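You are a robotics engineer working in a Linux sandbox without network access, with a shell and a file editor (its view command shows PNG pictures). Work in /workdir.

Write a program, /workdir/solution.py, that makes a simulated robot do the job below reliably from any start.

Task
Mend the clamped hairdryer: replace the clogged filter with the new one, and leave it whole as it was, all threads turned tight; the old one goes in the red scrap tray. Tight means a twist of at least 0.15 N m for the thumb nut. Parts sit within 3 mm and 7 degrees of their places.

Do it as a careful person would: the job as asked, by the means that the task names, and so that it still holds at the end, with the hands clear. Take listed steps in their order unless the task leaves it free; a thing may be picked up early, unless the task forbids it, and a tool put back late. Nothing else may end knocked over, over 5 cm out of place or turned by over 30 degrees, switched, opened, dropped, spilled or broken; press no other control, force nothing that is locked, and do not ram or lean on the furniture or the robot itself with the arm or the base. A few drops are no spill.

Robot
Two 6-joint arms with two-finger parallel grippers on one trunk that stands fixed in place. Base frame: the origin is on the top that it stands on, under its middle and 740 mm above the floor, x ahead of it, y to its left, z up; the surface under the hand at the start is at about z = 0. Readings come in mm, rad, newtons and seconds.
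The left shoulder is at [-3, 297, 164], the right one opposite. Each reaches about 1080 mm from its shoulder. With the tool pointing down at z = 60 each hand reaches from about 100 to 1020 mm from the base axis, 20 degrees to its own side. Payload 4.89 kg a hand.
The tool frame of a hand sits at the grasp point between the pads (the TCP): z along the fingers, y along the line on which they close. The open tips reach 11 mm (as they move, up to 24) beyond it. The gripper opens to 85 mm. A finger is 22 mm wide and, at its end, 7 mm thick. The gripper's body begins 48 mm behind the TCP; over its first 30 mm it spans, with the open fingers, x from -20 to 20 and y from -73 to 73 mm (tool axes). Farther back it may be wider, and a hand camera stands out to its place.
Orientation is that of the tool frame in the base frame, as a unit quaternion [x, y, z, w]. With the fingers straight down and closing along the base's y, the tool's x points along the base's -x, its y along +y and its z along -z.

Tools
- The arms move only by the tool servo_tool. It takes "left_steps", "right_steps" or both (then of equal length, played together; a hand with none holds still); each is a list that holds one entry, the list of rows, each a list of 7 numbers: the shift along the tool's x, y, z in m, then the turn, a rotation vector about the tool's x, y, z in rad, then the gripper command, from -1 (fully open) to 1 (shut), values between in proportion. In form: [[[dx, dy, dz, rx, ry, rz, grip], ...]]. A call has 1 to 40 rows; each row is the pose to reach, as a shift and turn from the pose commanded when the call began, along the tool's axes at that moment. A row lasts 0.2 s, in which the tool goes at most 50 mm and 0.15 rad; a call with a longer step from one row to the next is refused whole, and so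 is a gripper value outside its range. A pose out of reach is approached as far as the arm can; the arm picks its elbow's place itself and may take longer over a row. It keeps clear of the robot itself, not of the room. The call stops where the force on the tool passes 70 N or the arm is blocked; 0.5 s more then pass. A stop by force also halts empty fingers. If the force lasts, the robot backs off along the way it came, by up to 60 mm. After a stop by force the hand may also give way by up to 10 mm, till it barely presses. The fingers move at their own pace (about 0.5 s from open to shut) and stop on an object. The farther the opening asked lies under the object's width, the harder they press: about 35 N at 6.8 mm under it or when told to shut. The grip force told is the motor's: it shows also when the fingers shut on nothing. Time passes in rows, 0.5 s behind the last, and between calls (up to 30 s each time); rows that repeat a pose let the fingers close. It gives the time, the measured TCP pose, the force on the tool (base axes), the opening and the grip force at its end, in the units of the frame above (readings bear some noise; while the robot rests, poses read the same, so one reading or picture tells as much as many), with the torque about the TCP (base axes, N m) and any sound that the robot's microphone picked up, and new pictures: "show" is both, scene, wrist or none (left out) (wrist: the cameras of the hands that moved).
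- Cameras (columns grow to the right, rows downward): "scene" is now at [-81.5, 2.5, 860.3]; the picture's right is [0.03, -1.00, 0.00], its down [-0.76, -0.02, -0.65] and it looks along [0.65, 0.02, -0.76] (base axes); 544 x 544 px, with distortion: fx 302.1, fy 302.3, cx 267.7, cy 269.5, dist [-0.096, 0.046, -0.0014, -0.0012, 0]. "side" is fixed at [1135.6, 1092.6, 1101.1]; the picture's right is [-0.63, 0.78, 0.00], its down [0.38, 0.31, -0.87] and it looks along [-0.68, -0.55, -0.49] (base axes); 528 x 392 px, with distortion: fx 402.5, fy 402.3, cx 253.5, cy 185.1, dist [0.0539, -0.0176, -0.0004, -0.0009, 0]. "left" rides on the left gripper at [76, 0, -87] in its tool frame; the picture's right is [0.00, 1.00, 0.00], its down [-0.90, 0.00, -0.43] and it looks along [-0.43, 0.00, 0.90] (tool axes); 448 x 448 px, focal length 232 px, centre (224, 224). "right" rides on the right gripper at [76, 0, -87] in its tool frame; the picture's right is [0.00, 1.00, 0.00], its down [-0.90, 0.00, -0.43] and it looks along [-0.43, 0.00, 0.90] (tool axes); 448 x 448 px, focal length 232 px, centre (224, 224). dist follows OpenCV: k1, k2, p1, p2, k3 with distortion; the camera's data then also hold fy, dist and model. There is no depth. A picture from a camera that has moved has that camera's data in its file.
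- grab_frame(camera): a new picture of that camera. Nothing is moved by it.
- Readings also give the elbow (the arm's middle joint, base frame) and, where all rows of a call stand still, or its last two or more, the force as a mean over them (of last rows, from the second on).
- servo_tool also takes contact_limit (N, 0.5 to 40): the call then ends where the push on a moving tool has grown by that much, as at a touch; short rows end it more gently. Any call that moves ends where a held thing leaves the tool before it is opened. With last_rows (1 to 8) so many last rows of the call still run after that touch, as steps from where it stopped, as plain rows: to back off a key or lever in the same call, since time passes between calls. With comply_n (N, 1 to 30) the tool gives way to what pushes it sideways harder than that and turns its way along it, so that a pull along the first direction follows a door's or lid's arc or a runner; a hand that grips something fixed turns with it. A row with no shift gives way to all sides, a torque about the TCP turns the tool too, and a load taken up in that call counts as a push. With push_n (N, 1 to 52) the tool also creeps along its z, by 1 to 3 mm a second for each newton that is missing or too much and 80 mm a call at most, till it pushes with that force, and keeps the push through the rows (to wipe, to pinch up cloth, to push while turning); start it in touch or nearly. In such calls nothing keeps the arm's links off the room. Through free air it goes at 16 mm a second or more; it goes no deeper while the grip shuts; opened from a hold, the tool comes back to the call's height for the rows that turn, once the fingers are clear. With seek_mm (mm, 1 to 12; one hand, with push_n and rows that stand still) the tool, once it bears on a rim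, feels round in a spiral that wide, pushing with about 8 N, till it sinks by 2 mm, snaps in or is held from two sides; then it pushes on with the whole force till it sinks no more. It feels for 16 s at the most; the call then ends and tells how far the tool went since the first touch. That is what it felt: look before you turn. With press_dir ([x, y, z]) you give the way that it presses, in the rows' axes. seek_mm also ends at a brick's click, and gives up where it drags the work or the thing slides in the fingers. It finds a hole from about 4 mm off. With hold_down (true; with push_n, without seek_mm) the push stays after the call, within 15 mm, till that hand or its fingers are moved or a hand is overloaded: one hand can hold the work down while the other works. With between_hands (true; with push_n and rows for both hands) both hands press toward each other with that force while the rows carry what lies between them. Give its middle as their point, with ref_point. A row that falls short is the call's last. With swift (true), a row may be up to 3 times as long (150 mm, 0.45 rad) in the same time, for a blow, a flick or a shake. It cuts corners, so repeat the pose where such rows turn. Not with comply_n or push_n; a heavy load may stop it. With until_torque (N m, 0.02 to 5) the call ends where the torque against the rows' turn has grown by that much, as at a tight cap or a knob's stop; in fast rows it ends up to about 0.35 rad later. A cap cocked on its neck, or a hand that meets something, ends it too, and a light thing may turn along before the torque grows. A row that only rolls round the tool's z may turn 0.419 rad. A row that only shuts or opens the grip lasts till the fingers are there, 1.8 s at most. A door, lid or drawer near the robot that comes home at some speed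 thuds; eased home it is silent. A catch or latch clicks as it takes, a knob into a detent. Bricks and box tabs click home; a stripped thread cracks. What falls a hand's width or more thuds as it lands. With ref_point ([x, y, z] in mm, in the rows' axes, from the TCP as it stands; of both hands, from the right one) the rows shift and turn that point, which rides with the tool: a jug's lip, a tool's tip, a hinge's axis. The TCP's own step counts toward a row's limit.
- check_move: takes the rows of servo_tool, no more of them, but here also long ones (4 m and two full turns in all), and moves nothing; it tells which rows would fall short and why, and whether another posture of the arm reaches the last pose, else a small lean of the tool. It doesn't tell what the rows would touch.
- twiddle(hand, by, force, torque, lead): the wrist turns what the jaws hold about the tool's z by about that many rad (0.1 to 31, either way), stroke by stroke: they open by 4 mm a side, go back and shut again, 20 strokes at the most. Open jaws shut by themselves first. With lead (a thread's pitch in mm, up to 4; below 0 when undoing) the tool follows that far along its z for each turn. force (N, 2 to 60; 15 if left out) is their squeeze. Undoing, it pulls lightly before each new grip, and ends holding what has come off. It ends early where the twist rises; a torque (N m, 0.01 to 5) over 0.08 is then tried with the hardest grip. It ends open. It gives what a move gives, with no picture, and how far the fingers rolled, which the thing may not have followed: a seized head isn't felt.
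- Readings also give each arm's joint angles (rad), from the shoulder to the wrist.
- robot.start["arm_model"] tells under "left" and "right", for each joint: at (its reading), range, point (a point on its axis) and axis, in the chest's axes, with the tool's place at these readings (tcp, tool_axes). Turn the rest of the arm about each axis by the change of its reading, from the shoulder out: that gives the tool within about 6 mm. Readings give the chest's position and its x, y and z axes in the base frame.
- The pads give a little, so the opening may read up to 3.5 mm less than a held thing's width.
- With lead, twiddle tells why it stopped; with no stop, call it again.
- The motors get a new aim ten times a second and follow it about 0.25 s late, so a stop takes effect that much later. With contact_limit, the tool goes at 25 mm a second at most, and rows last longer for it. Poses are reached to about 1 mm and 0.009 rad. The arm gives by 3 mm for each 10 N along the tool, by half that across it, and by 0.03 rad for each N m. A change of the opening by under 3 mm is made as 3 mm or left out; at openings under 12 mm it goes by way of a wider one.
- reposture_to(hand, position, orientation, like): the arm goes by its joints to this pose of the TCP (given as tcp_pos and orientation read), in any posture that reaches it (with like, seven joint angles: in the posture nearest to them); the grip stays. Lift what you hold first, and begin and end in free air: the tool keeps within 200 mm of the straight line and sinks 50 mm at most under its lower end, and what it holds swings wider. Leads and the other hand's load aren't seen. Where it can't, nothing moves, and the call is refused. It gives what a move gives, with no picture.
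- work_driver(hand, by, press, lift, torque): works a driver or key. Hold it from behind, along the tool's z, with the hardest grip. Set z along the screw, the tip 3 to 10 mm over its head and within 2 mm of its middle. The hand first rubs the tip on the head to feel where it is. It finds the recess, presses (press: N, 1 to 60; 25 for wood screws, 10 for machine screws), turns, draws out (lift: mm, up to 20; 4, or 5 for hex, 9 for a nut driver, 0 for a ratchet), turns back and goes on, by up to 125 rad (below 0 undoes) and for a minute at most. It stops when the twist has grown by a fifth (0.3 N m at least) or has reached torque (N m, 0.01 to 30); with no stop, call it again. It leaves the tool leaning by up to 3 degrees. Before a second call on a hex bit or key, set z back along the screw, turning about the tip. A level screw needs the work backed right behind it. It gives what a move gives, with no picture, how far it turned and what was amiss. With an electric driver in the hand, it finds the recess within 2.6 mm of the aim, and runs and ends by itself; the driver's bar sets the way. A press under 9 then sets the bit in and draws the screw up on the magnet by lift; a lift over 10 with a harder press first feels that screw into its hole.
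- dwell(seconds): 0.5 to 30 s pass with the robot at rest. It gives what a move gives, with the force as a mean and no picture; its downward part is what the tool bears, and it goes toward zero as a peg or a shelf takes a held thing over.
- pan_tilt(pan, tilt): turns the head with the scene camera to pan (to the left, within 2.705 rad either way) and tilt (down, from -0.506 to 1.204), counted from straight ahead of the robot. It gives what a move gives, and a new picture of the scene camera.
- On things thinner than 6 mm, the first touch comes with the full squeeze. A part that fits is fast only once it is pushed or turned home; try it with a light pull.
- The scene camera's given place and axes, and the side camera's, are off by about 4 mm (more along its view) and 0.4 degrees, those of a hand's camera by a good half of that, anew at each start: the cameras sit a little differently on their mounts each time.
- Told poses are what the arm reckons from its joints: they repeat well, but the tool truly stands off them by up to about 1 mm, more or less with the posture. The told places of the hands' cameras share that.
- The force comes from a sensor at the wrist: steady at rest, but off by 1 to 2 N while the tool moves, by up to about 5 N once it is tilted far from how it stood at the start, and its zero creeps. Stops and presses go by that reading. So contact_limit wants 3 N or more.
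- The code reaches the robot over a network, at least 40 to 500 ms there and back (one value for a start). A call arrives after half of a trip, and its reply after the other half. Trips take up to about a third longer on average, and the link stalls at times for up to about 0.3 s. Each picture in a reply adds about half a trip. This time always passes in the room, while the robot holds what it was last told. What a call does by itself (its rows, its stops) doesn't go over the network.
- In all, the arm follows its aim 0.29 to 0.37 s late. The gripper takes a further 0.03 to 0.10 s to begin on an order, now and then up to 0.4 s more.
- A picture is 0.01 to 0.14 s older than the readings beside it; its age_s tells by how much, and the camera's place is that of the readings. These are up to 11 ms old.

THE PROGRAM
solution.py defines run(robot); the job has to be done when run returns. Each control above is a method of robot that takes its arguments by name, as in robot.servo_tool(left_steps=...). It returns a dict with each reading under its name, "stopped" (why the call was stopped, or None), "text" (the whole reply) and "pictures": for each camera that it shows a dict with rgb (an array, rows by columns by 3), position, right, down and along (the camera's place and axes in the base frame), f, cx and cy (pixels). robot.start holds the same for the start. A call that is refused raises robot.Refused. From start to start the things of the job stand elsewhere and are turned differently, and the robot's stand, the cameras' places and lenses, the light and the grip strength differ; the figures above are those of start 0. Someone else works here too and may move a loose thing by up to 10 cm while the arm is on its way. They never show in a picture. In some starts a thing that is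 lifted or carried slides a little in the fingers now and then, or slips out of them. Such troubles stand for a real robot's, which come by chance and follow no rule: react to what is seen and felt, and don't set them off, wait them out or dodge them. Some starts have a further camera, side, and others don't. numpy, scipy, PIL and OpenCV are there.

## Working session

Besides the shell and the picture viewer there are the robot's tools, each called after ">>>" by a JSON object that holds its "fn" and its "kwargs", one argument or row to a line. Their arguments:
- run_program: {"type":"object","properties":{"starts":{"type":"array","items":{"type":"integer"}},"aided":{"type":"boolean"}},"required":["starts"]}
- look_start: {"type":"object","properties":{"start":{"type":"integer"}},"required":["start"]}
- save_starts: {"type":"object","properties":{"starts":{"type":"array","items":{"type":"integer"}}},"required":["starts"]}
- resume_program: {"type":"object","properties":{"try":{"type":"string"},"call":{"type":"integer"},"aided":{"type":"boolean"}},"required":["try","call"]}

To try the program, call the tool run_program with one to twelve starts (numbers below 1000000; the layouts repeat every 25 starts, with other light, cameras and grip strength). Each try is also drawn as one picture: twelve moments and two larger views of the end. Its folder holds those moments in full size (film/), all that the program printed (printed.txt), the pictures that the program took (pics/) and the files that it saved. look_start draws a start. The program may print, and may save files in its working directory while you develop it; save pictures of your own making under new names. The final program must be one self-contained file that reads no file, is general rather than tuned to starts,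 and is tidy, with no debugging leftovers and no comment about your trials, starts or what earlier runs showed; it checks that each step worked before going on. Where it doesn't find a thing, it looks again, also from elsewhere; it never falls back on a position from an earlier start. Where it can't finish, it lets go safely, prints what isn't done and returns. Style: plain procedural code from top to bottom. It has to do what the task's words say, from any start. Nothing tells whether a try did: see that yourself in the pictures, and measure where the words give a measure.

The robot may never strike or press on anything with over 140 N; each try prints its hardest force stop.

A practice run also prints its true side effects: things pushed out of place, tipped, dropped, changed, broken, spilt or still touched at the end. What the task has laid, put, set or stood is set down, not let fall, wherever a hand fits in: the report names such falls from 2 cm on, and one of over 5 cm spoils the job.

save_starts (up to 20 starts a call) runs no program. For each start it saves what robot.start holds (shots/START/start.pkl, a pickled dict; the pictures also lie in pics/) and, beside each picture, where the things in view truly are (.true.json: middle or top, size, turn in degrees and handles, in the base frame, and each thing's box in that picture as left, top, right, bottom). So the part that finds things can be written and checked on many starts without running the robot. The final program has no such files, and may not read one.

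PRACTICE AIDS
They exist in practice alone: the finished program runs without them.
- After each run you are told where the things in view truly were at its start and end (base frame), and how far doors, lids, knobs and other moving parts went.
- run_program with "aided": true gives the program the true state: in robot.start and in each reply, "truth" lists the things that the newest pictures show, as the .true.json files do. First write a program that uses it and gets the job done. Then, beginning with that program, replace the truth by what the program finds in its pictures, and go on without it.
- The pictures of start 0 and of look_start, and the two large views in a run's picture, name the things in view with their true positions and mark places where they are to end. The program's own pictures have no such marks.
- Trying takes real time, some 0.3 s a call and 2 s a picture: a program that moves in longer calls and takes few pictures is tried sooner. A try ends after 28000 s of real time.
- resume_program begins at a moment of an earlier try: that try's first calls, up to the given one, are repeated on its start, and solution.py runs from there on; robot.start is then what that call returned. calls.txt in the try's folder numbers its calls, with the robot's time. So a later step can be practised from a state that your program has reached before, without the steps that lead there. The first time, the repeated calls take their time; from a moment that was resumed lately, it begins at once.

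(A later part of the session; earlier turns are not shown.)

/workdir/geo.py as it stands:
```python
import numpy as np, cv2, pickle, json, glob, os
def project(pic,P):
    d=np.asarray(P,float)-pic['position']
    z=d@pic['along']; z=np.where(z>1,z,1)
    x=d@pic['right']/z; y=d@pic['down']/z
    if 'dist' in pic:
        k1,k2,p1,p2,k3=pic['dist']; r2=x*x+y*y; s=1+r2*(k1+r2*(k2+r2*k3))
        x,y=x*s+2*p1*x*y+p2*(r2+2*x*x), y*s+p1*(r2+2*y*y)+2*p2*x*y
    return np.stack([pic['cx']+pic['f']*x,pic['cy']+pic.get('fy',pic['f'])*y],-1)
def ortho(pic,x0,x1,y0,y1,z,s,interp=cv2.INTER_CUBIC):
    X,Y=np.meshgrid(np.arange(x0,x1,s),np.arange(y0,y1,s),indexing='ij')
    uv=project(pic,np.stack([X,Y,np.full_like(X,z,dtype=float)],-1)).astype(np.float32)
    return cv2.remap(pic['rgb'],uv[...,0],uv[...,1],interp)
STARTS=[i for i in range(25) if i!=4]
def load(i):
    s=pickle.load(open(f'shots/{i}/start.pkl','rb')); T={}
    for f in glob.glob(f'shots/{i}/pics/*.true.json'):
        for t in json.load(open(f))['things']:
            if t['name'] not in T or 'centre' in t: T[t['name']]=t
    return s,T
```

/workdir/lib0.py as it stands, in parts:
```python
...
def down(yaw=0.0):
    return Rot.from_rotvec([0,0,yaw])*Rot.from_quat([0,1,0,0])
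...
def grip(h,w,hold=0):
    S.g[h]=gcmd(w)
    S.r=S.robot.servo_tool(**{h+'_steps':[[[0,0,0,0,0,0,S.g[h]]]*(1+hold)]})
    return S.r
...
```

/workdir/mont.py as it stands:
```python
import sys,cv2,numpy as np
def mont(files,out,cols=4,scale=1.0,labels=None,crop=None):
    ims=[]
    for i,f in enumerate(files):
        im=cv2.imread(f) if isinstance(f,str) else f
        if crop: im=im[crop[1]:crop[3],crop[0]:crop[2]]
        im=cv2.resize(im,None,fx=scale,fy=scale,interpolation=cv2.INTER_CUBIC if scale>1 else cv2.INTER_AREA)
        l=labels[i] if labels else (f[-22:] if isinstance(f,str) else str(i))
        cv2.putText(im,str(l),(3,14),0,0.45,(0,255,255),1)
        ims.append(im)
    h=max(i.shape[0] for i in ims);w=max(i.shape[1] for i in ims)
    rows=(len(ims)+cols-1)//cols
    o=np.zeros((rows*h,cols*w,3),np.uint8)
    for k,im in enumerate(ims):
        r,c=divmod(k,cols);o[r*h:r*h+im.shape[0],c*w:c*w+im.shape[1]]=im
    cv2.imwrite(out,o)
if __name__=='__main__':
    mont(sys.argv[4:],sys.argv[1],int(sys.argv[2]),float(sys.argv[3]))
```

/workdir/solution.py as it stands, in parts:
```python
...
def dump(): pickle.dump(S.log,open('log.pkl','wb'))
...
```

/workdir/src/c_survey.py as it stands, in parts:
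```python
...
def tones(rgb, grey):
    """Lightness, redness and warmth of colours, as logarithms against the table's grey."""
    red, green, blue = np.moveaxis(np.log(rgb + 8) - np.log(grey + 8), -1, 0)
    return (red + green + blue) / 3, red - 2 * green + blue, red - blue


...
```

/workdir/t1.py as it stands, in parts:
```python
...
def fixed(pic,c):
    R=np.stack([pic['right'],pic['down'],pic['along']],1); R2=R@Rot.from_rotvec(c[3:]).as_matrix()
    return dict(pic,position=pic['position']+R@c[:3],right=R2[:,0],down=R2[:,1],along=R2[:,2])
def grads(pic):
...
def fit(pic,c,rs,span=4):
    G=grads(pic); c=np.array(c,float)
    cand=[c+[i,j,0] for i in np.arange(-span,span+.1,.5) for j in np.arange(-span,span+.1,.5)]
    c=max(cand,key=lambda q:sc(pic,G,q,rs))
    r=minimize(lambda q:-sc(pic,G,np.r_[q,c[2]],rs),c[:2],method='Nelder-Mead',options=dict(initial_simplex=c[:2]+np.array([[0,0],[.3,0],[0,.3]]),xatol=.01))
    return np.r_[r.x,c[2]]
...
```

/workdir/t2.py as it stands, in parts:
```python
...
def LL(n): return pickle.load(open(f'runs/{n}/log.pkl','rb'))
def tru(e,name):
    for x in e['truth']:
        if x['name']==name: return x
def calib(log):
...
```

View /workdir/v/a.png

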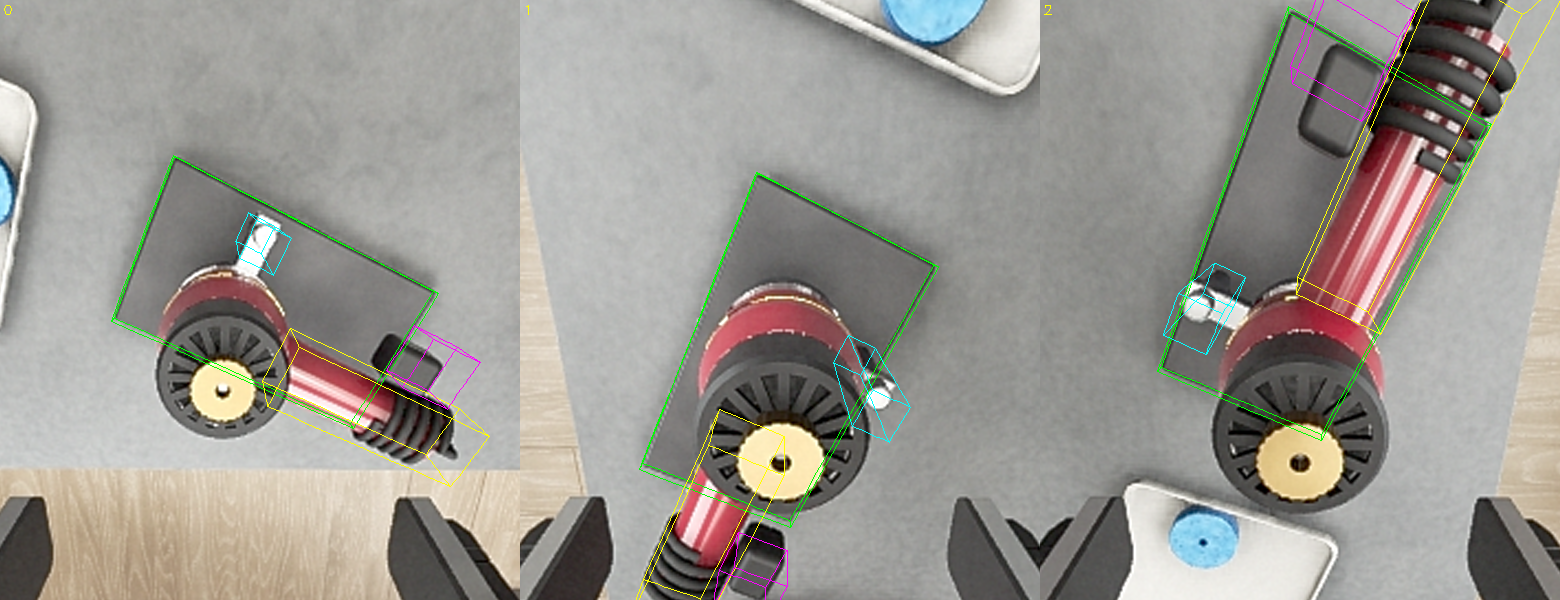

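```bash
cd /workdir && cat > src/a_head.py <<'EOF'
"""Change the intake filter of the clamped hairdryer.

On the dryer's upright stud sit, from below: filter, lint screen, intake cover and
thumb nut. They are taken off one by one, the clogged filter goes to the scrap tray,
and the stack is built up again on the new filter. Every step begins by looking for
its part and is repeated until the part is seen where it belongs.

Lengths are in mm, angles in rad, places in the base frame.
"""
from types import SimpleNamespace

import cv2
import numpy as np
from scipy.optimize import least_squares, minimize
from scipy.spatial.transform import Rotation

UP = np.array([0.0, 0.0, 1.0])
UPRIGHT = Rotation.identity()
FINGERS_DOWN = Rotation.from_quat([0, 1, 0, 0])
SIDE = {"left": 1, "right": -1}
TRAVEL_HEIGHT = 238.0
CELL = 3.0

NUT, COVER, SCREEN, OLD, NEW = "thumb nut", "intake cover", "lint screen", "clogged filter", "new filter"
FOAM = (OLD, NEW)

# seat: height of the part's underside on the dryer. rings: the circles on its face, rim first.
# reach: how far its middle lies beyond the TCP when it is held. shut: the opening asked for to
# hold it; foam is held lightly, as its hole narrows in a grip. lightness, warmth: see tones().
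PARTS = {
    NUT: SimpleNamespace(radius=13.3, height=14.0, seat=182.0, rings=(13.1, 3.0),
                         reach=19.0, shut=19.0, lightness=(-1.2, 1.2), warmth=(0.08, 1.5)),
    COVER: SimpleNamespace(radius=29.6, height=30.0, seat=152.0, rings=(28.0, 23.9, 3.3),
                           reach=15.0, shut=52.0, lightness=(-2.5, -0.25), warmth=(-0.25, 0.25)),
    SCREEN: SimpleNamespace(radius=26.0, height=10.0, seat=167.0, rings=(25.8, 23.2, 7.0, 3.2),
                            reach=17.5, shut=44.0, lightness=(-0.8, 0.7), warmth=(-0.2, 0.15)),
    OLD: SimpleNamespace(radius=26.0, height=15.0, seat=152.0, rings=(25.4, 3.25),
                         reach=16.5, shut=43.0, lightness=(-1.0, 0.4), warmth=(-0.02, 0.45)),
    NEW: SimpleNamespace(radius=26.0, height=15.0, seat=152.0, rings=(25.4, 3.25),
                         reach=16.5, shut=43.0, lightness=(-1.0, 0.8), warmth=(-2.0, -0.25)),
}
COVER_MOUTH = (29.6, 27.5)
STUD_RADIUS, STUD_TOP, NUT_TOP = 2.5, 190.0, 196.0

# The dryer in its own frame (x along the handle): rods as two ends and a radius, and its base plate.
HANDLE_HEIGHT = 115.0
DRYER_RODS = (((0, 0, 45), (0, 0, 158), 41), ((0, 0, HANDLE_HEIGHT), (135, 0, HANDLE_HEIGHT), 28),
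              ((0, 55, 0), (0, 55, 90), 15), ((0, 0, 70), (0, 55, 70), 16), ((90, 33, 95), (115, 33, 95), 24))
PLATE_MIDDLE, PLATE_HALF, PLATE_TOP = np.array([35.0, 12.0]), np.array([105.0, 60.0]), 10.0

TRAY_HALF, TRAY_FLOOR = np.array([85.0, 70.0]), 5.0
TRAY_RIMS = {"scrap": 22.0, "spares": 12.0}
LEAFLET_LEAN, LEAFLET_HEIGHT = 0.52, 265.0


class Mishap(Exception):
    """A step went wrong and can be tried again."""


class Trouble(Exception):
    """The job cannot go on."""


# ---------------------------------------------------------------- geometry

def wrap(angle):
    return (angle + np.pi) % (2 * np.pi) - np.pi


def distance(a, b):
    """The distance between places, seen from above."""
    return np.linalg.norm(np.asarray(a)[..., :2] - np.asarray(b)[..., :2], axis=-1)


def spin(angle):
    return Rotation.from_rotvec(angle * UP)


def into_frame(points, origin, yaw):
    """Points in the axes of a thing that stands on the table at an origin, turned by a yaw."""
    return (points - np.array([*origin[:2], 0.0])) @ spin(yaw).as_matrix()


def outside_rectangle(points, half):
    """The signed distance, seen from above, to a rectangle round the origin."""
    beyond = abs(points[..., :2]) - half
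    return np.linalg.norm(np.maximum(beyond, 0), axis=-1) + np.minimum(beyond.max(axis=-1), 0)


def grid(middle, half, step, z=0.0):
    """Level points round a middle, as a table with x along its rows and y along its columns."""
    half = np.broadcast_to(half, 2)
    xs, ys = (middle[k] + step * np.arange(-(half[k] // step), half[k] // step + 1) for k in (0, 1))
    x, y = np.meshgrid(xs, ys, indexing="ij")
    return np.stack([x, y, np.full_like(x, z)], axis=-1).astype(float)


def arc(radius, z, angles):
    """Points of a level circle and its tangents there."""
    cos, sin = np.cos(angles), np.sin(angles)
    return np.stack([radius * cos, radius * sin, z + 0 * cos], axis=1), np.stack([-sin, cos, 0 * cos], axis=1)


def circle(radius, z=0.0, count=40):
    return arc(radius, z, 2 * np.pi * np.arange(count) / count)


def line(start, end, count):
    """Points of a straight line and its direction at each."""
    way = np.subtract(end, start)
    return np.linspace(start, end, count), np.tile(way / np.linalg.norm(way), (count, 1))


def join(edges):
    return np.concatenate([edge[0] for edge in edges]), np.concatenate([edge[1] for edge in edges])


def turned(edges, turn):
    return turn.apply(edges[0]), turn.apply(edges[1])


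def make_pose(middle, turn=UPRIGHT, score=0.0):
    """Where a part's middle is, how it is turned, and how well the pictures bear that out."""
    return SimpleNamespace(middle=np.array(middle, float), turn=turn, score=score)


def tilt(turn):
    return np.arccos(np.clip(turn.apply(UP)[2], -1, 1))


def rest_height(name, turn):
    """The height of a part's middle over its lowest point."""
    return PARTS[name].height / 2 * abs(np.cos(tilt(turn))) + PARTS[name].radius * np.sin(tilt(turn))
EOF
cat > src/b_vision.py <<'EOF'


# ---------------------------------------------------------------- pictures

def camera_pose(picture, mount):
    """The place and axes of a picture's camera, corrected by the shift and turn of its mount."""
    axes = np.stack([picture["right"], picture["down"], picture["along"]], axis=1).astype(float)
    return SimpleNamespace(picture=picture, eye=picture["position"] + axes @ mount[:3],
                           axes=axes @ Rotation.from_rotvec(mount[3:]).as_matrix())


def make_view(picture, mount=np.zeros(6), grey=None):
    """A picture with its camera's pose, its slopes of brightness and the table's colour in it."""
    view = camera_pose(picture, mount)
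    view.rgb, view.grey = picture["rgb"].astype(np.float32), grey
    log = cv2.GaussianBlur(np.log(view.rgb + 25), (0, 0), 0.8)
    view.du, view.dv = cv2.Sobel(log, -1, 1, 0, scale=1 / 8), cv2.Sobel(log, -1, 0, 1, scale=1 / 8)
    return view


def project(view, points):
    picture = view.picture
    local = (np.asarray(points, float) - view.eye) @ view.axes
    depth = np.maximum(local[..., 2], 1.0)
    x, y = local[..., 0] / depth, local[..., 1] / depth
    if "dist" in picture:
        k1, k2, p1, p2, k3 = picture["dist"]
        r2 = x * x + y * y
        scale = 1 + r2 * (k1 + r2 * (k2 + r2 * k3))
        x, y = (x * scale + 2 * p1 * x * y + p2 * (r2 + 2 * x * x),
                y * scale + 2 * p2 * x * y + p1 * (r2 + 2 * y * y))
    return np.stack([picture["cx"] + picture["f"] * x, picture["cy"] + picture.get("fy", picture["f"]) * y], axis=-1)


def sample(image, pixels):
    """The image's three channels at these pixels; zero outside the picture."""
    flat = np.clip(pixels, -9, 9999).astype(np.float32).reshape(-1, 2)
    table = np.zeros((len(flat) // 256 + 1, 256, 2), np.float32)
    table.reshape(-1, 2)[:len(flat)] = flat
    values = cv2.remap(image, table, None, cv2.INTER_LINEAR)
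    return values.reshape(-1, 3)[:len(flat)].reshape(pixels.shape[:-1] + (3,))


def colours(view, points):
    return sample(view.rgb, project(view, points))


def tones(rgb, grey):
    """Lightness, redness and warmth of colours, as logarithms against the table's grey."""
    red, green, blue = np.moveaxis(np.log(rgb + 8) - np.log(grey + 8), -1, 0)
    return (red + green + blue) / 3, red - 2 * green + blue, red - blue


def edge_score(view, edges, places, contrast=0.04):
    """For each place of a set of edges, roughly the share of them that the picture shows."""
    points, tangents = edges
    world = np.reshape(places, (-1, 1, 3)) + points
    pixels = project(view, world)
    way = project(view, world + 0.1 * tangents) - pixels
    way = (way / (np.linalg.norm(way, axis=-1, keepdims=True) + 1e-9)).astype(np.float32)
    du, dv = sample(view.du, pixels), sample(view.dv, pixels)
    across = ((du * way[..., 1:] - dv * way[..., :1]) ** 2).mean(axis=-1)
    along = ((du * way[..., :1] + dv * way[..., 1:]) ** 2).mean(axis=-1)
    return ((np.sqrt(across) - np.sqrt(along)) / np.sqrt(across + along + contrast ** 2)).mean(axis=-1)


def best_place(view, edges, places):
    """The place among these at which the edges show best, and their score there."""
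    places = places.reshape(-1, 3)
    scores = edge_score(view, edges, places)
    return places[scores.argmax()], scores.max()


def climb(score, steps):
    """The offsets from zero with the best score, searched at the scale of the steps; a zero step stays."""
    basis = np.diag(steps).astype(float)[np.nonzero(steps)]
    simplex = np.vstack([np.zeros(len(basis)), np.eye(len(basis))])
    found = minimize(lambda q: -score(q @ basis), simplex[0], method="Nelder-Mead",
                     options={"initial_simplex": simplex, "xatol": 0.04, "fatol": 2e-4})
    return found.x @ basis


def centre_edges(view, edges, guess, half):
    """Where level edges of known height lie near a guess, and their score."""
    place, _ = best_place(view, edges, grid(guess, half, 0.8, guess[2]))
    place = place + climb(lambda shift: edge_score(view, edges, place + shift, 0.12)[0], (0.4, 0.4, 0))
    return place, edge_score(view, edges, place)[0]


# ---------------------------------------------------------------- parts in pictures

def spoke_edges(z):
    """The edges of the sixteen spokes in the cover's face."""
    spoke = join([line((15, side, z), (22, side, z), 3) for side in (-1.8, 1.8)])
    return join([turned(spoke, spin(k * np.pi / 8)) for k in range(16)])


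SPOKES = spoke_edges(PARTS[COVER].height / 2)


def outline(name, pose, eye):
    """The edges that a part shows to an eye, as offsets from its middle."""
    part = PARTS[name]
    x, y, z = pose.turn.apply(eye - pose.middle, inverse=True)
    face, aside = np.copysign(part.height / 2, z), np.hypot(x, y)
    face_on = abs(z) - part.height / 2 > 0.3 * aside
    edges = []
    if face_on and name == COVER and z < 0:
        edges += [circle(radius, face) for radius in COVER_MOUTH]
    elif face_on:
        edges += [circle(radius, face) for radius in part.rings] + [SPOKES] * (name == COVER)
    if not face_on or abs(np.cos(tilt(pose.turn))) < 0.7 < aside / (2 * part.radius):
        seen = np.arctan2(y, x) + np.arccos(min(part.radius / aside, 1)) * np.linspace(-1, 1, 20)
        near, far = arc(part.radius, face, seen), arc(part.radius, -face, seen)
        edges += [far] + [near] * (not face_on) + [line(near[0][k], far[0][k], 12) for k in (0, -1)]
    return turned(join(edges), pose.turn)


def looks_like(view, name, pose):
    """Whether the picture has the part's colour where this pose puts it."""
    part = PARTS[name]
    x, y, z = pose.turn.apply(view.eye - pose.middle, inverse=True)
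    if abs(z) > 0.7 * np.hypot(x, y):
        skin = join([circle(share * part.radius, np.copysign(part.height / 2, z), 20) for share in (0.45, 0.75)])
    else:
        seen = np.arctan2(y, x) + np.linspace(-0.9, 0.9, 20)
        skin = join([arc(part.radius, share * part.height, seen) for share in (-0.25, 0.25)])
    rgb = np.median(colours(view, pose.middle + pose.turn.apply(skin[0])), axis=0)
    lightness, redness, warmth = tones(rgb, view.grey)
    return (part.lightness[0] < lightness < part.lightness[1] and part.warmth[0] < warmth < part.warmth[1]
            and redness < 0.35)


def pose_score(views, name, pose, contrast=0.04):
    return np.mean([edge_score(view, outline(name, pose, view.eye), pose.middle, contrast)[0] for view in views])


def refine(views, name, pose, shifts=(0.8, 0.8, 0.8), lean=0.05):
    """The pose near a given one that fits the pictures best."""
    def moved(offsets):
        return make_pose(pose.middle + offsets[:3], pose.turn * Rotation.from_rotvec(offsets[3:]))

    twist = 0.03 * (name == COVER)
    if twist:
        pose = max((moved(np.array([0, 0, 0, 0, 0, k * np.pi / 64])) for k in range(8)),
                   key=lambda other: pose_score(views, name, other, 0.12))
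    for scale in (1.0, 0.5):
        steps = scale * np.array([*shifts, lean, lean, twist])
        pose = moved(climb(lambda offsets: pose_score(views, name, moved(offsets), 0.12), steps))
    pose.score = pose_score(views, name, pose)
    return pose


def resting_turns(name, askew):
    """The ways in which a part may lie: flat or, if askew, leaning, on its side and upside down."""
    if not askew:
        return [UPRIGHT, spin(np.pi / 32)] if name == COVER else [UPRIGHT]
    ways = [(0.38, np.pi / 4, 8), (np.pi / 2, np.pi / 18, 18)]
    if name == COVER:
        ways = [ways[0], (np.pi / 2, np.pi / 18, 36), (np.pi, 0, 1)]
    return [spin(k * step) * Rotation.from_rotvec([0, lean, 0]) for lean, step, count in ways for k in range(count)]


def guess_poses(view, name, middle, half, floors, turns):
    """The likeliest poses of a part that rests at one of these heights in a square round a middle."""
    guesses = []
    for turn in turns:
        for floor in floors:
            for tile in grid(middle, half, 44, floor + rest_height(name, turn)).reshape(-1, 3):
                pitch = np.linalg.norm(view.eye - tile) / 160
                edges = outline(name, make_pose(tile, turn), view.eye)
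                place, score = best_place(view, (edges[0][::2], edges[1][::2]), grid(tile, 23, pitch, tile[2]))
                if score > 0.15:
                    place, score = best_place(view, edges, grid(place, pitch, pitch / 2, place[2]))
                    guesses.append(make_pose(place, turn, score))
    return sorted((guess for guess in guesses if looks_like(view, name, guess)), key=lambda guess: -guess.score)
EOF
cat > t8.py <<'EOF'
exec(open('src/a_head.py').read()+open('src/b_vision.py').read())
from t2 import LL,tru,calib
import time
np.set_printoptions(precision=1,suppress=True,linewidth=200)
N={'thumb':NUT,'intake':COVER,'lint':SCREEN,'clogged':OLD,'new':NEW}
for n in ('010_start1','010_start2','010_start3','010_start6'):
    log=LL(n); C,A=calib(log)
    grey=np.median(log[0]['pic']['rgb'][60:260].reshape(-1,3),0)
    for e in log:
        k=e['tag'].split('_')
        if e['cam']!='right' or k[0] not in('far','seat'): continue
        v=make_view(e['pic'],C,grey); name=N[k[1]]; t=tru(e,name); c=np.array(t['centre'])
        t0=time.time()
        g=guess_poses(v,name,c[:2]+[11,-7],132 if k[0]=='far' else 44,[4] if k[0]=='far' else [PARTS[name].seat],resting_turns(name,False)); t1=time.time()
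        other=[x.score for x in g if distance(x.middle,c)>12]
        p=refine([v],name,g[0])
        print('  ',e['tag'].ljust(12),'%.2f'%g[0].score,g[0].middle-c,'other %.2f'%max(other+[0]),'| %.2f'%p.score,p.middle-c,'%.1f'%np.degrees(tilt(p.turn)),'t %.1f %.1f'%(t1-t0,time.time()-t1))
EOF
python t8.py
```

```text
[ 0.1  4.3 -4.3] [0.1 0.  0. ] [ 0.4 -0.4 -0.5] 0.32
   seat_intake  0.58 [-0.4 -0.8  0. ] other 0.17 | 0.69 [-0.5 -0.8 -0.4] 1.9 t 0.6 0.0
   seat_lint    0.71 [-0.  -1.2  0. ] other 0.00 | 0.72 [ 0.  -0.9 -0.4] 0.6 t 0.2 0.0
   far_new      0.83 [-0.2 -0.6 -0.5] other 0.24 | 0.86 [-0.2 -0.9 -0.8] 3.9 t 0.2 0.0
   far_lint     0.85 [-1.8 -1.4  4. ] other 0.38 | 0.89 [-0.7 -1.4 -0.4] 3.6 t 0.3 0.0
   far_intake   0.68 [-2.1 -0.8  4. ] other 0.00 | 0.77 [-2.4 -0.6  3.1] 2.8 t 1.0 0.1
   far_thumb    0.92 [-1.8 -1.4  4. ] other 0.24 | 0.94 [-2.2 -1.5  3.3] 6.1 t 0.2 0.0
[-1.4  2.1  0.4] [-0.1  0.1  0.1] [-0.   0.7 -0. ] 0.11
   seat_intake  0.64 [-0.6  0.1  0. ] other 0.17 | 0.65 [-0.9  0.   0.7] 0.5 t 0.6 0.0
   seat_lint    0.71 [-0.2  0.1  0. ] other 0.23 | 0.72 [-0.6  0.2  0.4] 0.8 t 0.2 0.0
   far_new      0.84 [ 0.9  0.  -0.5] other 0.17 | 0.87 [ 0.4  0.3 -0.2] 1.1 t 0.2 0.0
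   far_lint     0.89 [-0.8  0.1  4. ] other 0.24 | 0.90 [-0.7  0.2  3. ] 2.6 t 0.3 0.0
   far_intake   0.73 [-1.1 -0.2  4. ] other 0.00 | 0.75 [-1.9  0.1  4.6] 1.9 t 0.9 0.0
   far_thumb    0.92 [0.1 0.  4. ] other 0.21 | 0.96 [-0.1 -0.2  3.5] 1.2 t 0.2 0.0
[ 0.6  2.1 -1.7] [-0.  -0.2 -0.1] [ 0.9 -0.1 -0.2] 0.35
   seat_intake  0.63 [ 0.7 -0.3  0. ] other 0.00 | 0.72 [ 0.8 -0.3 -0.4] 0.0 t 0.4 0.1
   seat_lint    0.75 [ 0.7 -0.3  0. ] other 0.16 | 0.76 [ 0.6 -0.5  0.4] 0.9 t 0.2 0.0
   far_new      0.86 [ 0.8 -1.5 -0.5] other 0.24 | 0.88 [ 0.5 -1.1 -0.1] 0.6 t 0.2 0.0
   far_lint     0.85 [-0.9 -1.4  4. ] other 0.42 | 0.89 [-1.  -1.1  2.9] 4.1 t 0.3 0.0
   far_intake   0.69 [-1.3 -0.9  4. ] other 0.13 | 0.77 [-1.  -1.3  2.9] 0.8 t 1.0 0.1
   far_thumb    0.92 [-1.6 -1.5  4. ] other 0.23 | 0.95 [-1.5 -1.5  3.4] 2.9 t 0.2 0.0
[-1.   2.   0.5] [-0.1 -0.   0. ] [ 0.4  0.5 -0. ] 0.31
   seat_intake  0.55 [0.9 0.1 0. ] other 0.16 | 0.66 [0.8 0.3 0.2] 1.0 t 0.5 0.0
   seat_lint    0.69 [0.8 0.1 0. ] other 0.12 | 0.74 [-0.8  0.3  2.4] 1.4 t 0.2 0.1
   far_new      0.85 [ 0.9  0.  -0.5] other 0.27 | 0.89 [1.1 0.3 0.5] 2.0 t 0.2 0.0
```

```bash
cd /workdir && cat > src/c_survey.py <<'EOF'


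# ---------------------------------------------------------------- the table in pictures

def clearance(mask):
    """How far each cell of a plan's mask lies inside it."""
    return CELL * cv2.distanceTransform(np.pad(mask, 1).astype(np.uint8), cv2.DIST_L2, 5)[1:-1, 1:-1]


def patches(mask, least, most=np.inf):
    """The connected patches of a plan's mask whose area lies between two bounds."""
    _, labels, sizes, _ = cv2.connectedComponentsWithStats(mask.astype(np.uint8), connectivity=4)
    areas = sizes[:, cv2.CC_STAT_AREA] * CELL ** 2
    return [labels == k for k in range(1, len(areas)) if least < areas[k] < most]


def hull(mask):
    corners = cv2.convexHull(cv2.findNonZero(mask.astype(np.uint8)))
    return cv2.fillConvexPoly(np.zeros(mask.shape, np.uint8), corners, 1) > 0


def plan_values(plan, places, points):
    """What a plan, laid out on these places, holds at some points."""
    cells = np.round((points[..., :2] - places[0, 0, :2]) / CELL).astype(int)
    cells = np.clip(cells, 0, np.array(plan.shape) - 1)
    return plan[cells[..., 0], cells[..., 1]]


def bare_table(rgb, grey):
    """The cells of a plan that show the empty table top."""
    lightness, _, warmth = tones(cv2.GaussianBlur(rgb, (0, 0), 1.2), grey)
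    slope = sum(cv2.Sobel(tone, -1, k, 1 - k, scale=1 / 8) ** 2 for tone in (lightness, warmth) for k in (0, 1))
    smooth = (slope < 0.025 ** 2) & (abs(lightness) < 0.6) & (abs(warmth) < 0.17)
    wide = np.any([np.zeros_like(smooth)] + patches(clearance(smooth) > 12, 40000), axis=0)
    return smooth & (clearance(~wide) < 16)


def read_leaflet(table, places, axis):
    """The foot of the leaflet's board: a long line with free table beyond it and none before it."""
    middles = grid((axis[0] - 190, axis[1]), (130, 180), 9).reshape(-1, 1, 3)
    before, beyond = grid((-36, 0), (27, 162), 27).reshape(-1, 3), grid((12, 0), (0, 180), 18).reshape(-1, 3)
    found = []
    for yaw in np.arange(-0.5, 0.51, 0.05):
        free = [plan_values(table, places, middles + spin(yaw).apply(strip)).mean(axis=1) for strip in (before, beyond)]
        scores = free[1] - 2 * free[0]
        found.append(SimpleNamespace(middle=middles[scores.argmax(), 0], yaw=yaw, score=scores.max()))
    return max(found, key=lambda foot: foot.score)


def read_layout(view):
    """The table and the rough places of the things on it, from the head camera; None if any is missing."""
    places = grid((480, 0), (400, 800), CELL)
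    rgb = colours(view, places)
    grey = np.median(colours(view, grid((530, 0), (130, 480), 10)), axis=(0, 1))
    _, redness, warmth = tones(rgb, grey)
    table = bare_table(rgb, grey)
    if table.sum() * CELL ** 2 < 150000:
        return None
    top = hull(table)

    red = clearance(cv2.morphologyEx((top & (redness > 0.3)).astype(np.uint8), cv2.MORPH_CLOSE, np.ones((7, 7))))
    dryer = places[(redness > 0.25) & (clearance(red < 48) > 70) & (clearance(~top) < 100)]
    spares = [places[patch].mean(axis=0) for patch in patches(warmth < -0.35, 1200, 5000)
              if clearance(top)[patch].min() > 20]
    if red.max() < 52 or len(dryer) * CELL ** 2 < 1500 or not spares:
        return None
    axis = np.median(dryer, axis=0)
    axis = (axis + (view.eye - axis) * HANDLE_HEIGHT / view.eye[2])[:2]
    return SimpleNamespace(
        places=places, room=clearance(table), inland=clearance(top), axis=axis,
        scrap=places[red > red.max() - 6].mean(axis=0), spare=min(spares, key=lambda place: distance(place, axis)),
        leaflet=read_leaflet(table, places, axis))


def read_tray(view, kind, guess, half):
    """A tray's middle and turn, from its rim near a guess; None if it doesn't show."""
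    x, y, z = *(TRAY_HALF - 1), TRAY_RIMS[kind]
    rim = join([line((-x + 18, side * y, z), (x - 18, side * y, z), 10) for side in (-1, 1)]
               + [line((side * x, -y + 18, z), (side * x, y - 18, z), 8) for side in (-1, 1)])
    places = grid(guess, half, 3.0)
    redness, lightness = (tones(colours(view, places + TRAY_FLOOR * UP), view.grey)[k] for k in (1, 0))
    places = places[redness > 0.25] if kind == "scrap" else places[(lightness > 0) | (redness < -0.25)]
    if len(places) == 0:
        return None
    place, _, yaw = max(((*best_place(view, turned(rim, spin(yaw)), places), yaw)
                         for yaw in np.arange(-np.pi / 2, np.pi / 2, 0.06)), key=lambda found: found[1])

    def score(offsets):
        return edge_score(view, turned(rim, spin(yaw + offsets[3])), place + offsets[:3])[0]

    offsets = climb(score, (1, 1, 0, 0.02))
    return SimpleNamespace(middle=place + offsets[:3], yaw=yaw + offsets[3]) if score(offsets) > 0.4 else None


def read_handle(views, axis):
    """The direction from the dryer's axis in which all views show its red handle."""
    yaws = np.arange(0, 2 * np.pi, 0.03)
    points = np.array([*axis, 0]) + np.stack([arc(radius, HANDLE_HEIGHT + 10, yaws)[0] for radius in (50, 65, 80)])
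    red = np.mean([tones(colours(view, points), view.grey)[1] > 0.3 for view in views], axis=(0, 1))
    return np.angle(np.sum(red ** 4 * np.exp(1j * yaws)))
EOF
cat > src/d_motion.py <<'EOF'


# ---------------------------------------------------------------- moving

def command(job, control, **arguments):
    """Call a control of the robot, keep its readings, and tell why it stopped early, if it did."""
    job.state = getattr(job.robot, control)(**arguments)
    return job.state["stopped"]


def servo(job, hand, rows, **options):
    return command(job, "servo_tool", **{hand + "_steps": [np.asarray(rows, float).tolist()]}, **options)


def look(job, hand):
    return make_view(job.robot.grab_frame(camera=hand)["pictures"][hand], job.mounts[hand], job.greys.get(hand))


def tool_pose(job, hand):
    return np.array(job.state[hand + "_tcp_pos"], float), Rotation.from_quat(job.state[hand + "_orientation"])


def attitude(yaw, lean):
    """Fingers down, turned about the vertical, then leaned so that the hand's camera rises."""
    return spin(yaw) * FINGERS_DOWN * Rotation.from_rotvec([0, lean, 0])


def tool_angles(job, hand):
    """The hand's yaw, counted on past half a turn as the wrist is wound, and its lean."""
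    joints = job.state[hand + "_joint angles"]
    wound = SIDE[hand] * (joints[6] - joints[0])
    turn = tool_pose(job, hand)[1]
    x, y, _ = turn.apply([0, 1, 0])
    yaw = wound + wrap(np.arctan2(-x, y) - wound)
    return yaw, (attitude(yaw, 0).inv() * turn).as_rotvec()[1]


def grip_value(opening):
    return 1 - 2 * opening / 85


def tip_reach(opening):
    """How far the fingertips stand beyond the TCP."""
    return np.interp(opening, [10, 27, 40, 52, 60, 70, 85], [24.2, 23.7, 22.5, 20.6, 18.8, 16.0, 10.9])


def stroke(job, hand, place, yaw, lean, step, **options):
    """One call's worth of the straight way to a pose; tells why it stopped and whether that was all the way."""
    start, turn = tool_pose(job, hand)
    start_yaw = tool_angles(job, hand)[0]
    slant, end_slant = (attitude(start_yaw, 0).inv() * turn).as_rotvec(), np.array([0, lean, 0])
    angle = np.hypot(yaw - start_yaw, np.linalg.norm(end_slant - slant))
    count = int(max(np.linalg.norm(place - start) / step, angle / 0.14)) + 1
    rows = []
    for share in np.arange(1, count + 1)[:40 if angle < 2.5 else 18] / count:
        aim = attitude(start_yaw + share * (yaw - start_yaw), 0) * Rotation.from_rotvec(slant + share * (end_slant - slant))
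        rows.append([*turn.apply(share * (place - start) / 1000, inverse=True), *(turn.inv() * aim).as_rotvec(),
                     grip_value(job.openings[hand])])
    return servo(job, hand, rows, **options), len(rows) == count


def move(job, hand, place, yaw=0.0, lean=0.0, step=35.0, touch=None):
    """Move the tool straight to a pose. With a touch in newtons, tell whether such a push ended the move."""
    place = np.asarray(place, float)
    options = {"contact_limit": touch} if touch else {}
    for _ in range(12):
        stopped, last = stroke(job, hand, place, yaw, lean, step, **options)
        if stopped and "left the tool" in stopped:
            if job.held and hand == job.hand:
                check_hold(job)
        elif stopped and touch:
            return True
        elif stopped:
            raise Mishap(f"the {hand} hand was stopped: {stopped}")
        elif last:
            break
    reached, turn = tool_pose(job, hand)
    if np.linalg.norm(reached - place) > 5 or (turn.inv() * attitude(yaw, lean)).magnitude() > 0.08:
        raise Mishap(f"the {hand} hand did not reach its aim")
    return False


def settle(job, hand, place, yaw=0.0, lean=0.0):
    """Take out what a move leaves of its way."""
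    for _ in range(3):
        if np.linalg.norm(tool_pose(job, hand)[0] - place) > 0.3:
            move(job, hand, place, yaw, lean)


def set_fingers(job, hand, opening, rows=2):
    """Open or shut the fingers to a width, gradually if over many rows."""
    widths = np.linspace(job.openings[hand], opening, rows)[1:]
    job.openings[hand] = opening
    servo(job, hand, [[0, 0, 0, 0, 0, 0, grip_value(width)] for width in [*widths, opening]])


def rise(job, hand):
    """Draw the hand back along its fingers, then up to the height at which it passes over the dryer."""
    place, turn = tool_pose(job, hand)
    yaw, lean = tool_angles(job, hand)
    if place[2] > TRAVEL_HEIGHT - 5:
        return
    if abs(lean) > 0.1:
        place = place - 110 * turn.apply(UP)
        move(job, hand, place, yaw, lean, step=15)
    elif job.held:
        place = place + min(45, TRAVEL_HEIGHT - place[2]) * UP
        move(job, hand, place, yaw, lean, step=6)
    if place[2] < TRAVEL_HEIGHT - 5:
        move(job, hand, [*place[:2], TRAVEL_HEIGHT], yaw, lean, step=25)


def rest(job, hand):
    """Take a hand out of the way, high up on its own side."""
    rise(job, hand)
    aside = max(290, SIDE[hand] * job.axis[1] + 270)
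    place = np.array([job.axis[0], SIDE[hand] * aside, 390])
    if np.linalg.norm(tool_pose(job, hand)[0] - place) > 20:
        move(job, hand, place)


def travel(job, hand, place, yaw=0.0, lean=0.0, height=TRAVEL_HEIGHT):
    """Bring a hand over a place, above everything on the table, with the other hand out of its way."""
    if hand != job.hand:
        rest(job, "left" if hand == "right" else "right")
        job.hand = hand
    rise(job, hand)
    move(job, hand, [*place[:2], height], yaw, lean, step=30 if job.held else 45)
EOF
cat > src/e_find.py <<'EOF'


# ---------------------------------------------------------------- finding things

def survey(job):
    """Find the table and the things on it with the head camera, looking again if something is hidden."""
    picture = job.state["pictures"]["scene"]
    for pan, down in ((0.0, 0.85), (0.25, 0.95), (-0.25, 0.75), (None, None)):
        layout = read_layout(make_view(picture))
        if layout:
            break
        if pan is None:
            raise Trouble("the dryer, the scrap tray and the new filter are not all in sight")
        for hand, side in SIDE.items():
            move(job, hand, [400, side * 340, 480])
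        command(job, "pan_tilt", pan=pan, tilt=down)
        picture = job.state["pictures"]["scene"]
    job.layout, job.axis = layout, layout.axis
    job.poses[NEW] = make_pose(layout.spare + (TRAY_FLOOR + PARTS[NEW].height / 2) * UP)
    job.trays = {"scrap": SimpleNamespace(middle=layout.scrap, yaw=0.0), "spares": SimpleNamespace(middle=layout.spare, yaw=0.0)}


def spot_nut(job, hand):
    """Find the nut on the dryer from above, and note the table's colour in this hand's camera."""
    for shift in ((20, 0), (70, -70), (70, 70), (0, -110), (0, 110)):
        travel(job, hand, job.axis + shift, height=300)
        view = look(job, hand)
        places = grid(view.eye + (40, 0, 0), (120, 260), 10)
        view.grey = np.median(colours(view, places[plan_values(job.layout.room, job.layout.places, places) > 15]), axis=0)
        job.greys[hand] = view.grey
        for nut in guess_poses(view, NUT, job.axis, 88, [PARTS[NUT].seat], [UPRIGHT])[:3]:
            cover = make_pose(nut.middle - 22 * UP)
            if nut.score > 0.45 and looks_like(view, COVER, cover):
                return nut.middle[:2]
    raise Trouble("the thumb nut is not in sight on the dryer")


def calibrate(job, hand):
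    """Work out from several views of the nut where the dryer's axis is and how the hand's camera sits."""
    face = join([circle(radius) for radius in PARTS[NUT].rings])
    for _ in range(3):
        top = np.array([*spot_nut(job, hand), NUT_TOP])
        sightings = []
        for shift, yaw, height in (((0, 0), 1.57, 240), ((60, 45), 0, 240), ((60, -45), 0, 240),
                                   ((0, 0), -1.57, 240), ((0, 0), 0, 218)):
            travel(job, hand, top[:2] + shift, yaw, height=height)
            view = look(job, hand)
            place, score = centre_edges(view, face, top, 14)
            if score > 0.45:
                sightings.append((view, project(view, place)))

        def misfit(guess):
            errors = [project(camera_pose(view.picture, guess[:6]), guess[6:]) - pixel for view, pixel in sightings]
            return np.concatenate([np.ravel(errors) / 0.2, guess[:3] / 3, guess[3:6] / 0.005, [(guess[8] - NUT_TOP) / 0.4]])

        fit = least_squares(misfit, np.array([0, 0, 0, 0, 0, 0, *top]))
        if len(sightings) >= 4 and abs(fit.fun).max() < 5:
            job.mounts[hand], job.axis = fit.x[:6], fit.x[6:8]
            job.handle = read_handle([view for view, _ in sightings], job.axis)
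            return
    raise Trouble(f"the {hand} camera's views of the thumb nut do not agree")


def note_trays(job, view, place):
    """Measure anew the trays that stand near a place."""
    for kind, tray in job.trays.items():
        if distance(tray.middle, place) < 200:
            job.trays[kind] = read_tray(view, kind, tray.middle, 111) or tray


def on_dryer(job, pose):
    return distance(pose.middle, job.axis) < 45 and pose.middle[2] > 145


def on_stud(job, pose):
    return on_dryer(job, pose) and distance(pose.middle, job.axis) < 3 and tilt(pose.turn) < 0.12


def home_pose(job, name):
    return make_pose([*job.axis, PARTS[name].seat + PARTS[name].height / 2])


def at_home(job, name, pose):
    return on_stud(job, pose) and abs(pose.middle[2] - home_pose(job, name).middle[2]) < 2.2


def hand_for(job, place):
    return "left" if place[1] > job.axis[1] else "right"


def in_plain_sight(job, middle, eye):
    """Whether the line from an eye to a place on the table keeps well clear of the dryer."""
    return middle[2] > 145 or dryer_gap(job, np.linspace(middle, eye, 20)[3:]).min() > 12


def view_from_aside(job, hand, middle, views):
    """A further picture of a place, from where it is not hidden and apart from the given views."""
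    shifts = [(-76, 0), (-5, 0)] + [tuple(p[:2]) for radius in (65, 130) for p in circle(radius, count=8)[0]]
    eyes = [np.array([*middle[:2] + shift, TRAVEL_HEIGHT + 87]) for shift in shifts]
    eyes = [eye for eye in eyes if all(distance(eye, view.eye) > 55 for view in views)]
    eye = max(eyes, key=lambda eye: in_plain_sight(job, middle, eye))
    travel(job, hand, eye + (76, 0, 0))
    return look(job, hand)


def confirm(job, name, views, pose):
    """Fit a guess to the pictures; None unless it is this part, clearly seen."""
    pose = refine(views, name, pose, shifts=(1.5, 1.5, 2.5))
    if name != COVER and tilt(pose.turn) > np.pi / 2:
        pose.turn = pose.turn * Rotation.from_rotvec([np.pi, 0, 0])
    if pose.score < 0.45 or not any(looks_like(view, name, pose) for view in views):
        return None
    if name in (OLD, SCREEN):
        lift = (PARTS[name].height - PARTS[SCREEN].height) / 2 * pose.turn.apply(UP)
        hub = turned(circle(PARTS[SCREEN].rings[2], PARTS[SCREEN].height / 2), pose.turn)
        has_hub = np.mean([edge_score(view, hub, pose.middle + lift)[0] for view in views]) > 0.35
        if tilt(pose.turn) < 1 and has_hub != (name == SCREEN):
            return None
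    return pose


def sight(job, hand, name, middle, half, floors):
    """Look down on a place for a part that rests at one of these heights; make sure from a second side."""
    travel(job, hand, middle)
    first = look(job, hand)
    tried = [job.poses[other].middle for other in job.poses if other != name and not on_dryer(job, job.poses[other])]
    for askew in (False, True):
        guesses = guess_poses(first, name, middle, half, floors[:1] if askew else floors, resting_turns(name, askew))
        for guess in guesses:
            if guess.score < (0.36 if askew else 0.5) or any(distance(guess.middle, place) < 20 for place in tried):
                continue
            views = [first] if in_plain_sight(job, guess.middle, first.eye) else []
            while len(views) < 2:
                views.append(view_from_aside(job, hand, guess.middle, views))
            rivals = [rival for rival in guesses if distance(rival.middle, guess.middle) < 20][:6]
            poses = [pose for pose in (confirm(job, name, views, rival) for rival in rivals) if pose]
            if poses:
                pose = max(poses, key=lambda pose: pose.score)
                pose.views = views
                return pose
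            if askew:
                tried.append(guess.middle)
    return None


def find(job, name, hand):
    """Find a part: where it was last, else on the dryer with this hand, else all over the table."""
    last, seat = job.poses[name].middle, PARTS[name].seat
    pose = None
    if distance(last, job.axis) < 70 and last[2] > 145:
        pose = sight(job, hand, name, job.axis, 44, np.arange(seat, STUD_TOP + 4, 8))
    layout = job.layout
    places = grid(job.axis + (60, 0), (400, 700), 200).reshape(-1, 3)
    places = [place for place in places if plan_values(layout.inland, layout.places, place - (90, 0, 0)) > 0
              and leaflet_gap(job, place) > 0 and swing(hand_for(job, place), place) > -0.75]
    for place in [last] + sorted(places, key=lambda place: distance(place, last)):
        pose = pose or sight(job, hand_for(job, place), name, place, 132, [TRAY_FLOOR - 1])
    if pose is None:
        raise Trouble(f"the {name} is nowhere in sight")
    job.poses[name] = pose
    return pose
EOF
cat > src/f_grasp.py <<'EOF'


# ---------------------------------------------------------------- room for the hand

def dryer_gap(job, points):
    """How far points keep from the dryer and its clamp."""
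    local = into_frame(points, job.axis, job.handle)
    gaps = []
    for start, end, radius in DRYER_RODS:
        way = np.subtract(end, start)
        share = np.clip((local - start) @ way / (way @ way), 0, 1)
        gaps.append(np.linalg.norm(local - start - share[..., None] * way, axis=-1) - radius)
    return np.min(gaps, axis=0)


def leaflet_gap(job, points):
    """How far points keep from the leaflet, whose board leans back toward the robot."""
    foot = job.layout.leaflet
    ahead, across, height = np.moveaxis(into_frame(points, foot.middle, foot.yaw), -1, 0)
    off_board = ahead * np.cos(LEAFLET_LEAN) + height * np.sin(LEAFLET_LEAN)
    return np.max([off_board, height - LEAFLET_HEIGHT, abs(across) - 300], axis=0)


def gap(job, name, points):
    """How far points keep from everything but one part."""
    height = points[..., 2]
    plate = outside_rectangle(into_frame(points, job.axis, job.handle)[..., :2] - PLATE_MIDDLE, PLATE_HALF)
    gaps = [height, dryer_gap(job, points), leaflet_gap(job, points), np.maximum(plate, height - PLATE_TOP)]
    for kind, tray in job.trays.items():
        rim = outside_rectangle(into_frame(points, tray.middle, tray.yaw), TRAY_HALF)
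        gaps += [np.maximum(rim, height - TRAY_FLOOR), np.maximum(abs(rim + 2) - 3, height - TRAY_RIMS[kind])]
    for other, pose in job.poses.items():
        if other != name and not on_dryer(job, pose):
            top = pose.middle[2] + rest_height(other, pose.turn)
            gaps.append(np.maximum(distance(points, pose.middle) - PARTS[other].radius - 2, height - top))
    return np.min(gaps, axis=0)


def swing(hand, place):
    """The turn of the arm's first joint when its hand points down at a place; below zero it is outward."""
    ahead, inward = place[..., 0] - 60, 420 - SIDE[hand] * place[..., 1]
    return np.arctan2(inward, ahead) - np.arcsin(np.minimum(133 / np.hypot(ahead, inward), 1))


def hand_balls(hand, place, turn, opening, width):
    """Middles and radii of balls that fill the hand, its camera and its wrist, as the fingers shut to a width."""
    tip, side = tip_reach(width), opening / 2
    finger = [(x, side + 3.5, tip - 3.5, 3.5) for x in (-7.5, 0, 7.5)] + [(x, side + 5, tip - 14, 6) for x in (-5, 5)]
    finger += [(0, side + 9, tip - 30, 12), (0, side + 14, -30, 16), (0, 53, -63, 20), (0, 20, -63, 20)]
    balls = np.array(finger + [(x, -y, z, radius) for x, y, z, radius in finger] + [
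        (0, 0, -110, 42), (0, 0, -170, 46), (0, 0, -242, 62), (76, 0, -87, 28), (45, 0, -105, 28)])
    middles = place + turn.apply(balls[:, :3])
    wrist, arm = middles[-3], spin(-SIDE[hand] * swing(hand, middles[-3]))
    outward = arm.apply([0, SIDE[hand], 0])
    housing = wrist + 100 * SIDE[hand] * np.cross(outward, turn.apply(UP))
    return np.vstack([middles, housing, housing + 127 * outward]), np.append(balls[:, 3], [62, 62])


def righting_lean(name, axis):
    """The hand's lean that stands a part, with this axis in the tool frame, most nearly upright; and the tilt left."""
    choices = []
    for sense in (1,) if name == COVER else (1, -1):
        needed = np.arctan2(sense * axis[0], -sense * axis[2])
        lean = np.clip(needed, -0.4, 1.0) if abs(needed) > 0.12 else 0.0
        choices.append((lean, abs(needed - lean)))
    return min(choices, key=lambda choice: choice[1])


def plan_grasps(job, hand, name, pose):
    """The ways to take a part across its rim with room for the hand, the plainest first."""
    part, axis = PARTS[name], pose.turn.apply(UP)
    width = min(2 * part.radius, part.shut + 8) if name not in FOAM else part.shut
    if on_stud(job, pose):
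        return [SimpleNamespace(place=pose.middle + part.reach * UP, yaw=0.0, lean=0.0, opening=2 * part.radius + 14, cost=0)]
    level = np.hypot(axis[0], axis[1]) < 0.12
    if level:
        yaws, middle = np.arange(-np.pi, np.pi, np.pi / 12), pose.middle
    else:
        yaws, middle = wrap(np.arctan2(axis[1], axis[0]) + np.array([0, np.pi])), pose.middle - 2.5 * UP
    grasps = []
    for yaw in yaws:
        for lean in (0.0, -0.25, 0.25, -0.5, 0.5, 0.75, 1.0):
            turn = attitude(yaw, lean)
            ahead = turn.apply(UP)
            way_out = np.vstack([-np.outer([0, 15, 35, 70, 110], ahead), np.outer([40, 80, 120], UP) - 110 * ahead])
            cost = 6 * abs(lean) + 0.4 * abs(yaw) + 5 * righting_lean(name, turn.apply(axis, inverse=True))[1]
            for back, spare in ((0, 14), (0, 8), (3, 14), (3, 8), (6, 8)):
                place, opening = middle - (part.reach + back) * ahead, 2 * part.radius + spare
                balls, radii = hand_balls(hand, place, turn, opening, width)
                room = (gap(job, name, balls + way_out[:, None]) - radii).min()
                wound = SIDE[hand] * yaw + swing(hand, balls[-2])
                if room > -5 and abs(wound) < 2.95:
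                    grasps.append(SimpleNamespace(place=place, yaw=yaw, lean=lean, opening=opening,
                                                  cost=cost + 0.4 * back - 0.1 * spare + 5 * max(0, 1 - room)))
    return sorted(grasps, key=lambda grasp: grasp.cost)


def parking_costs(job, hand, name):
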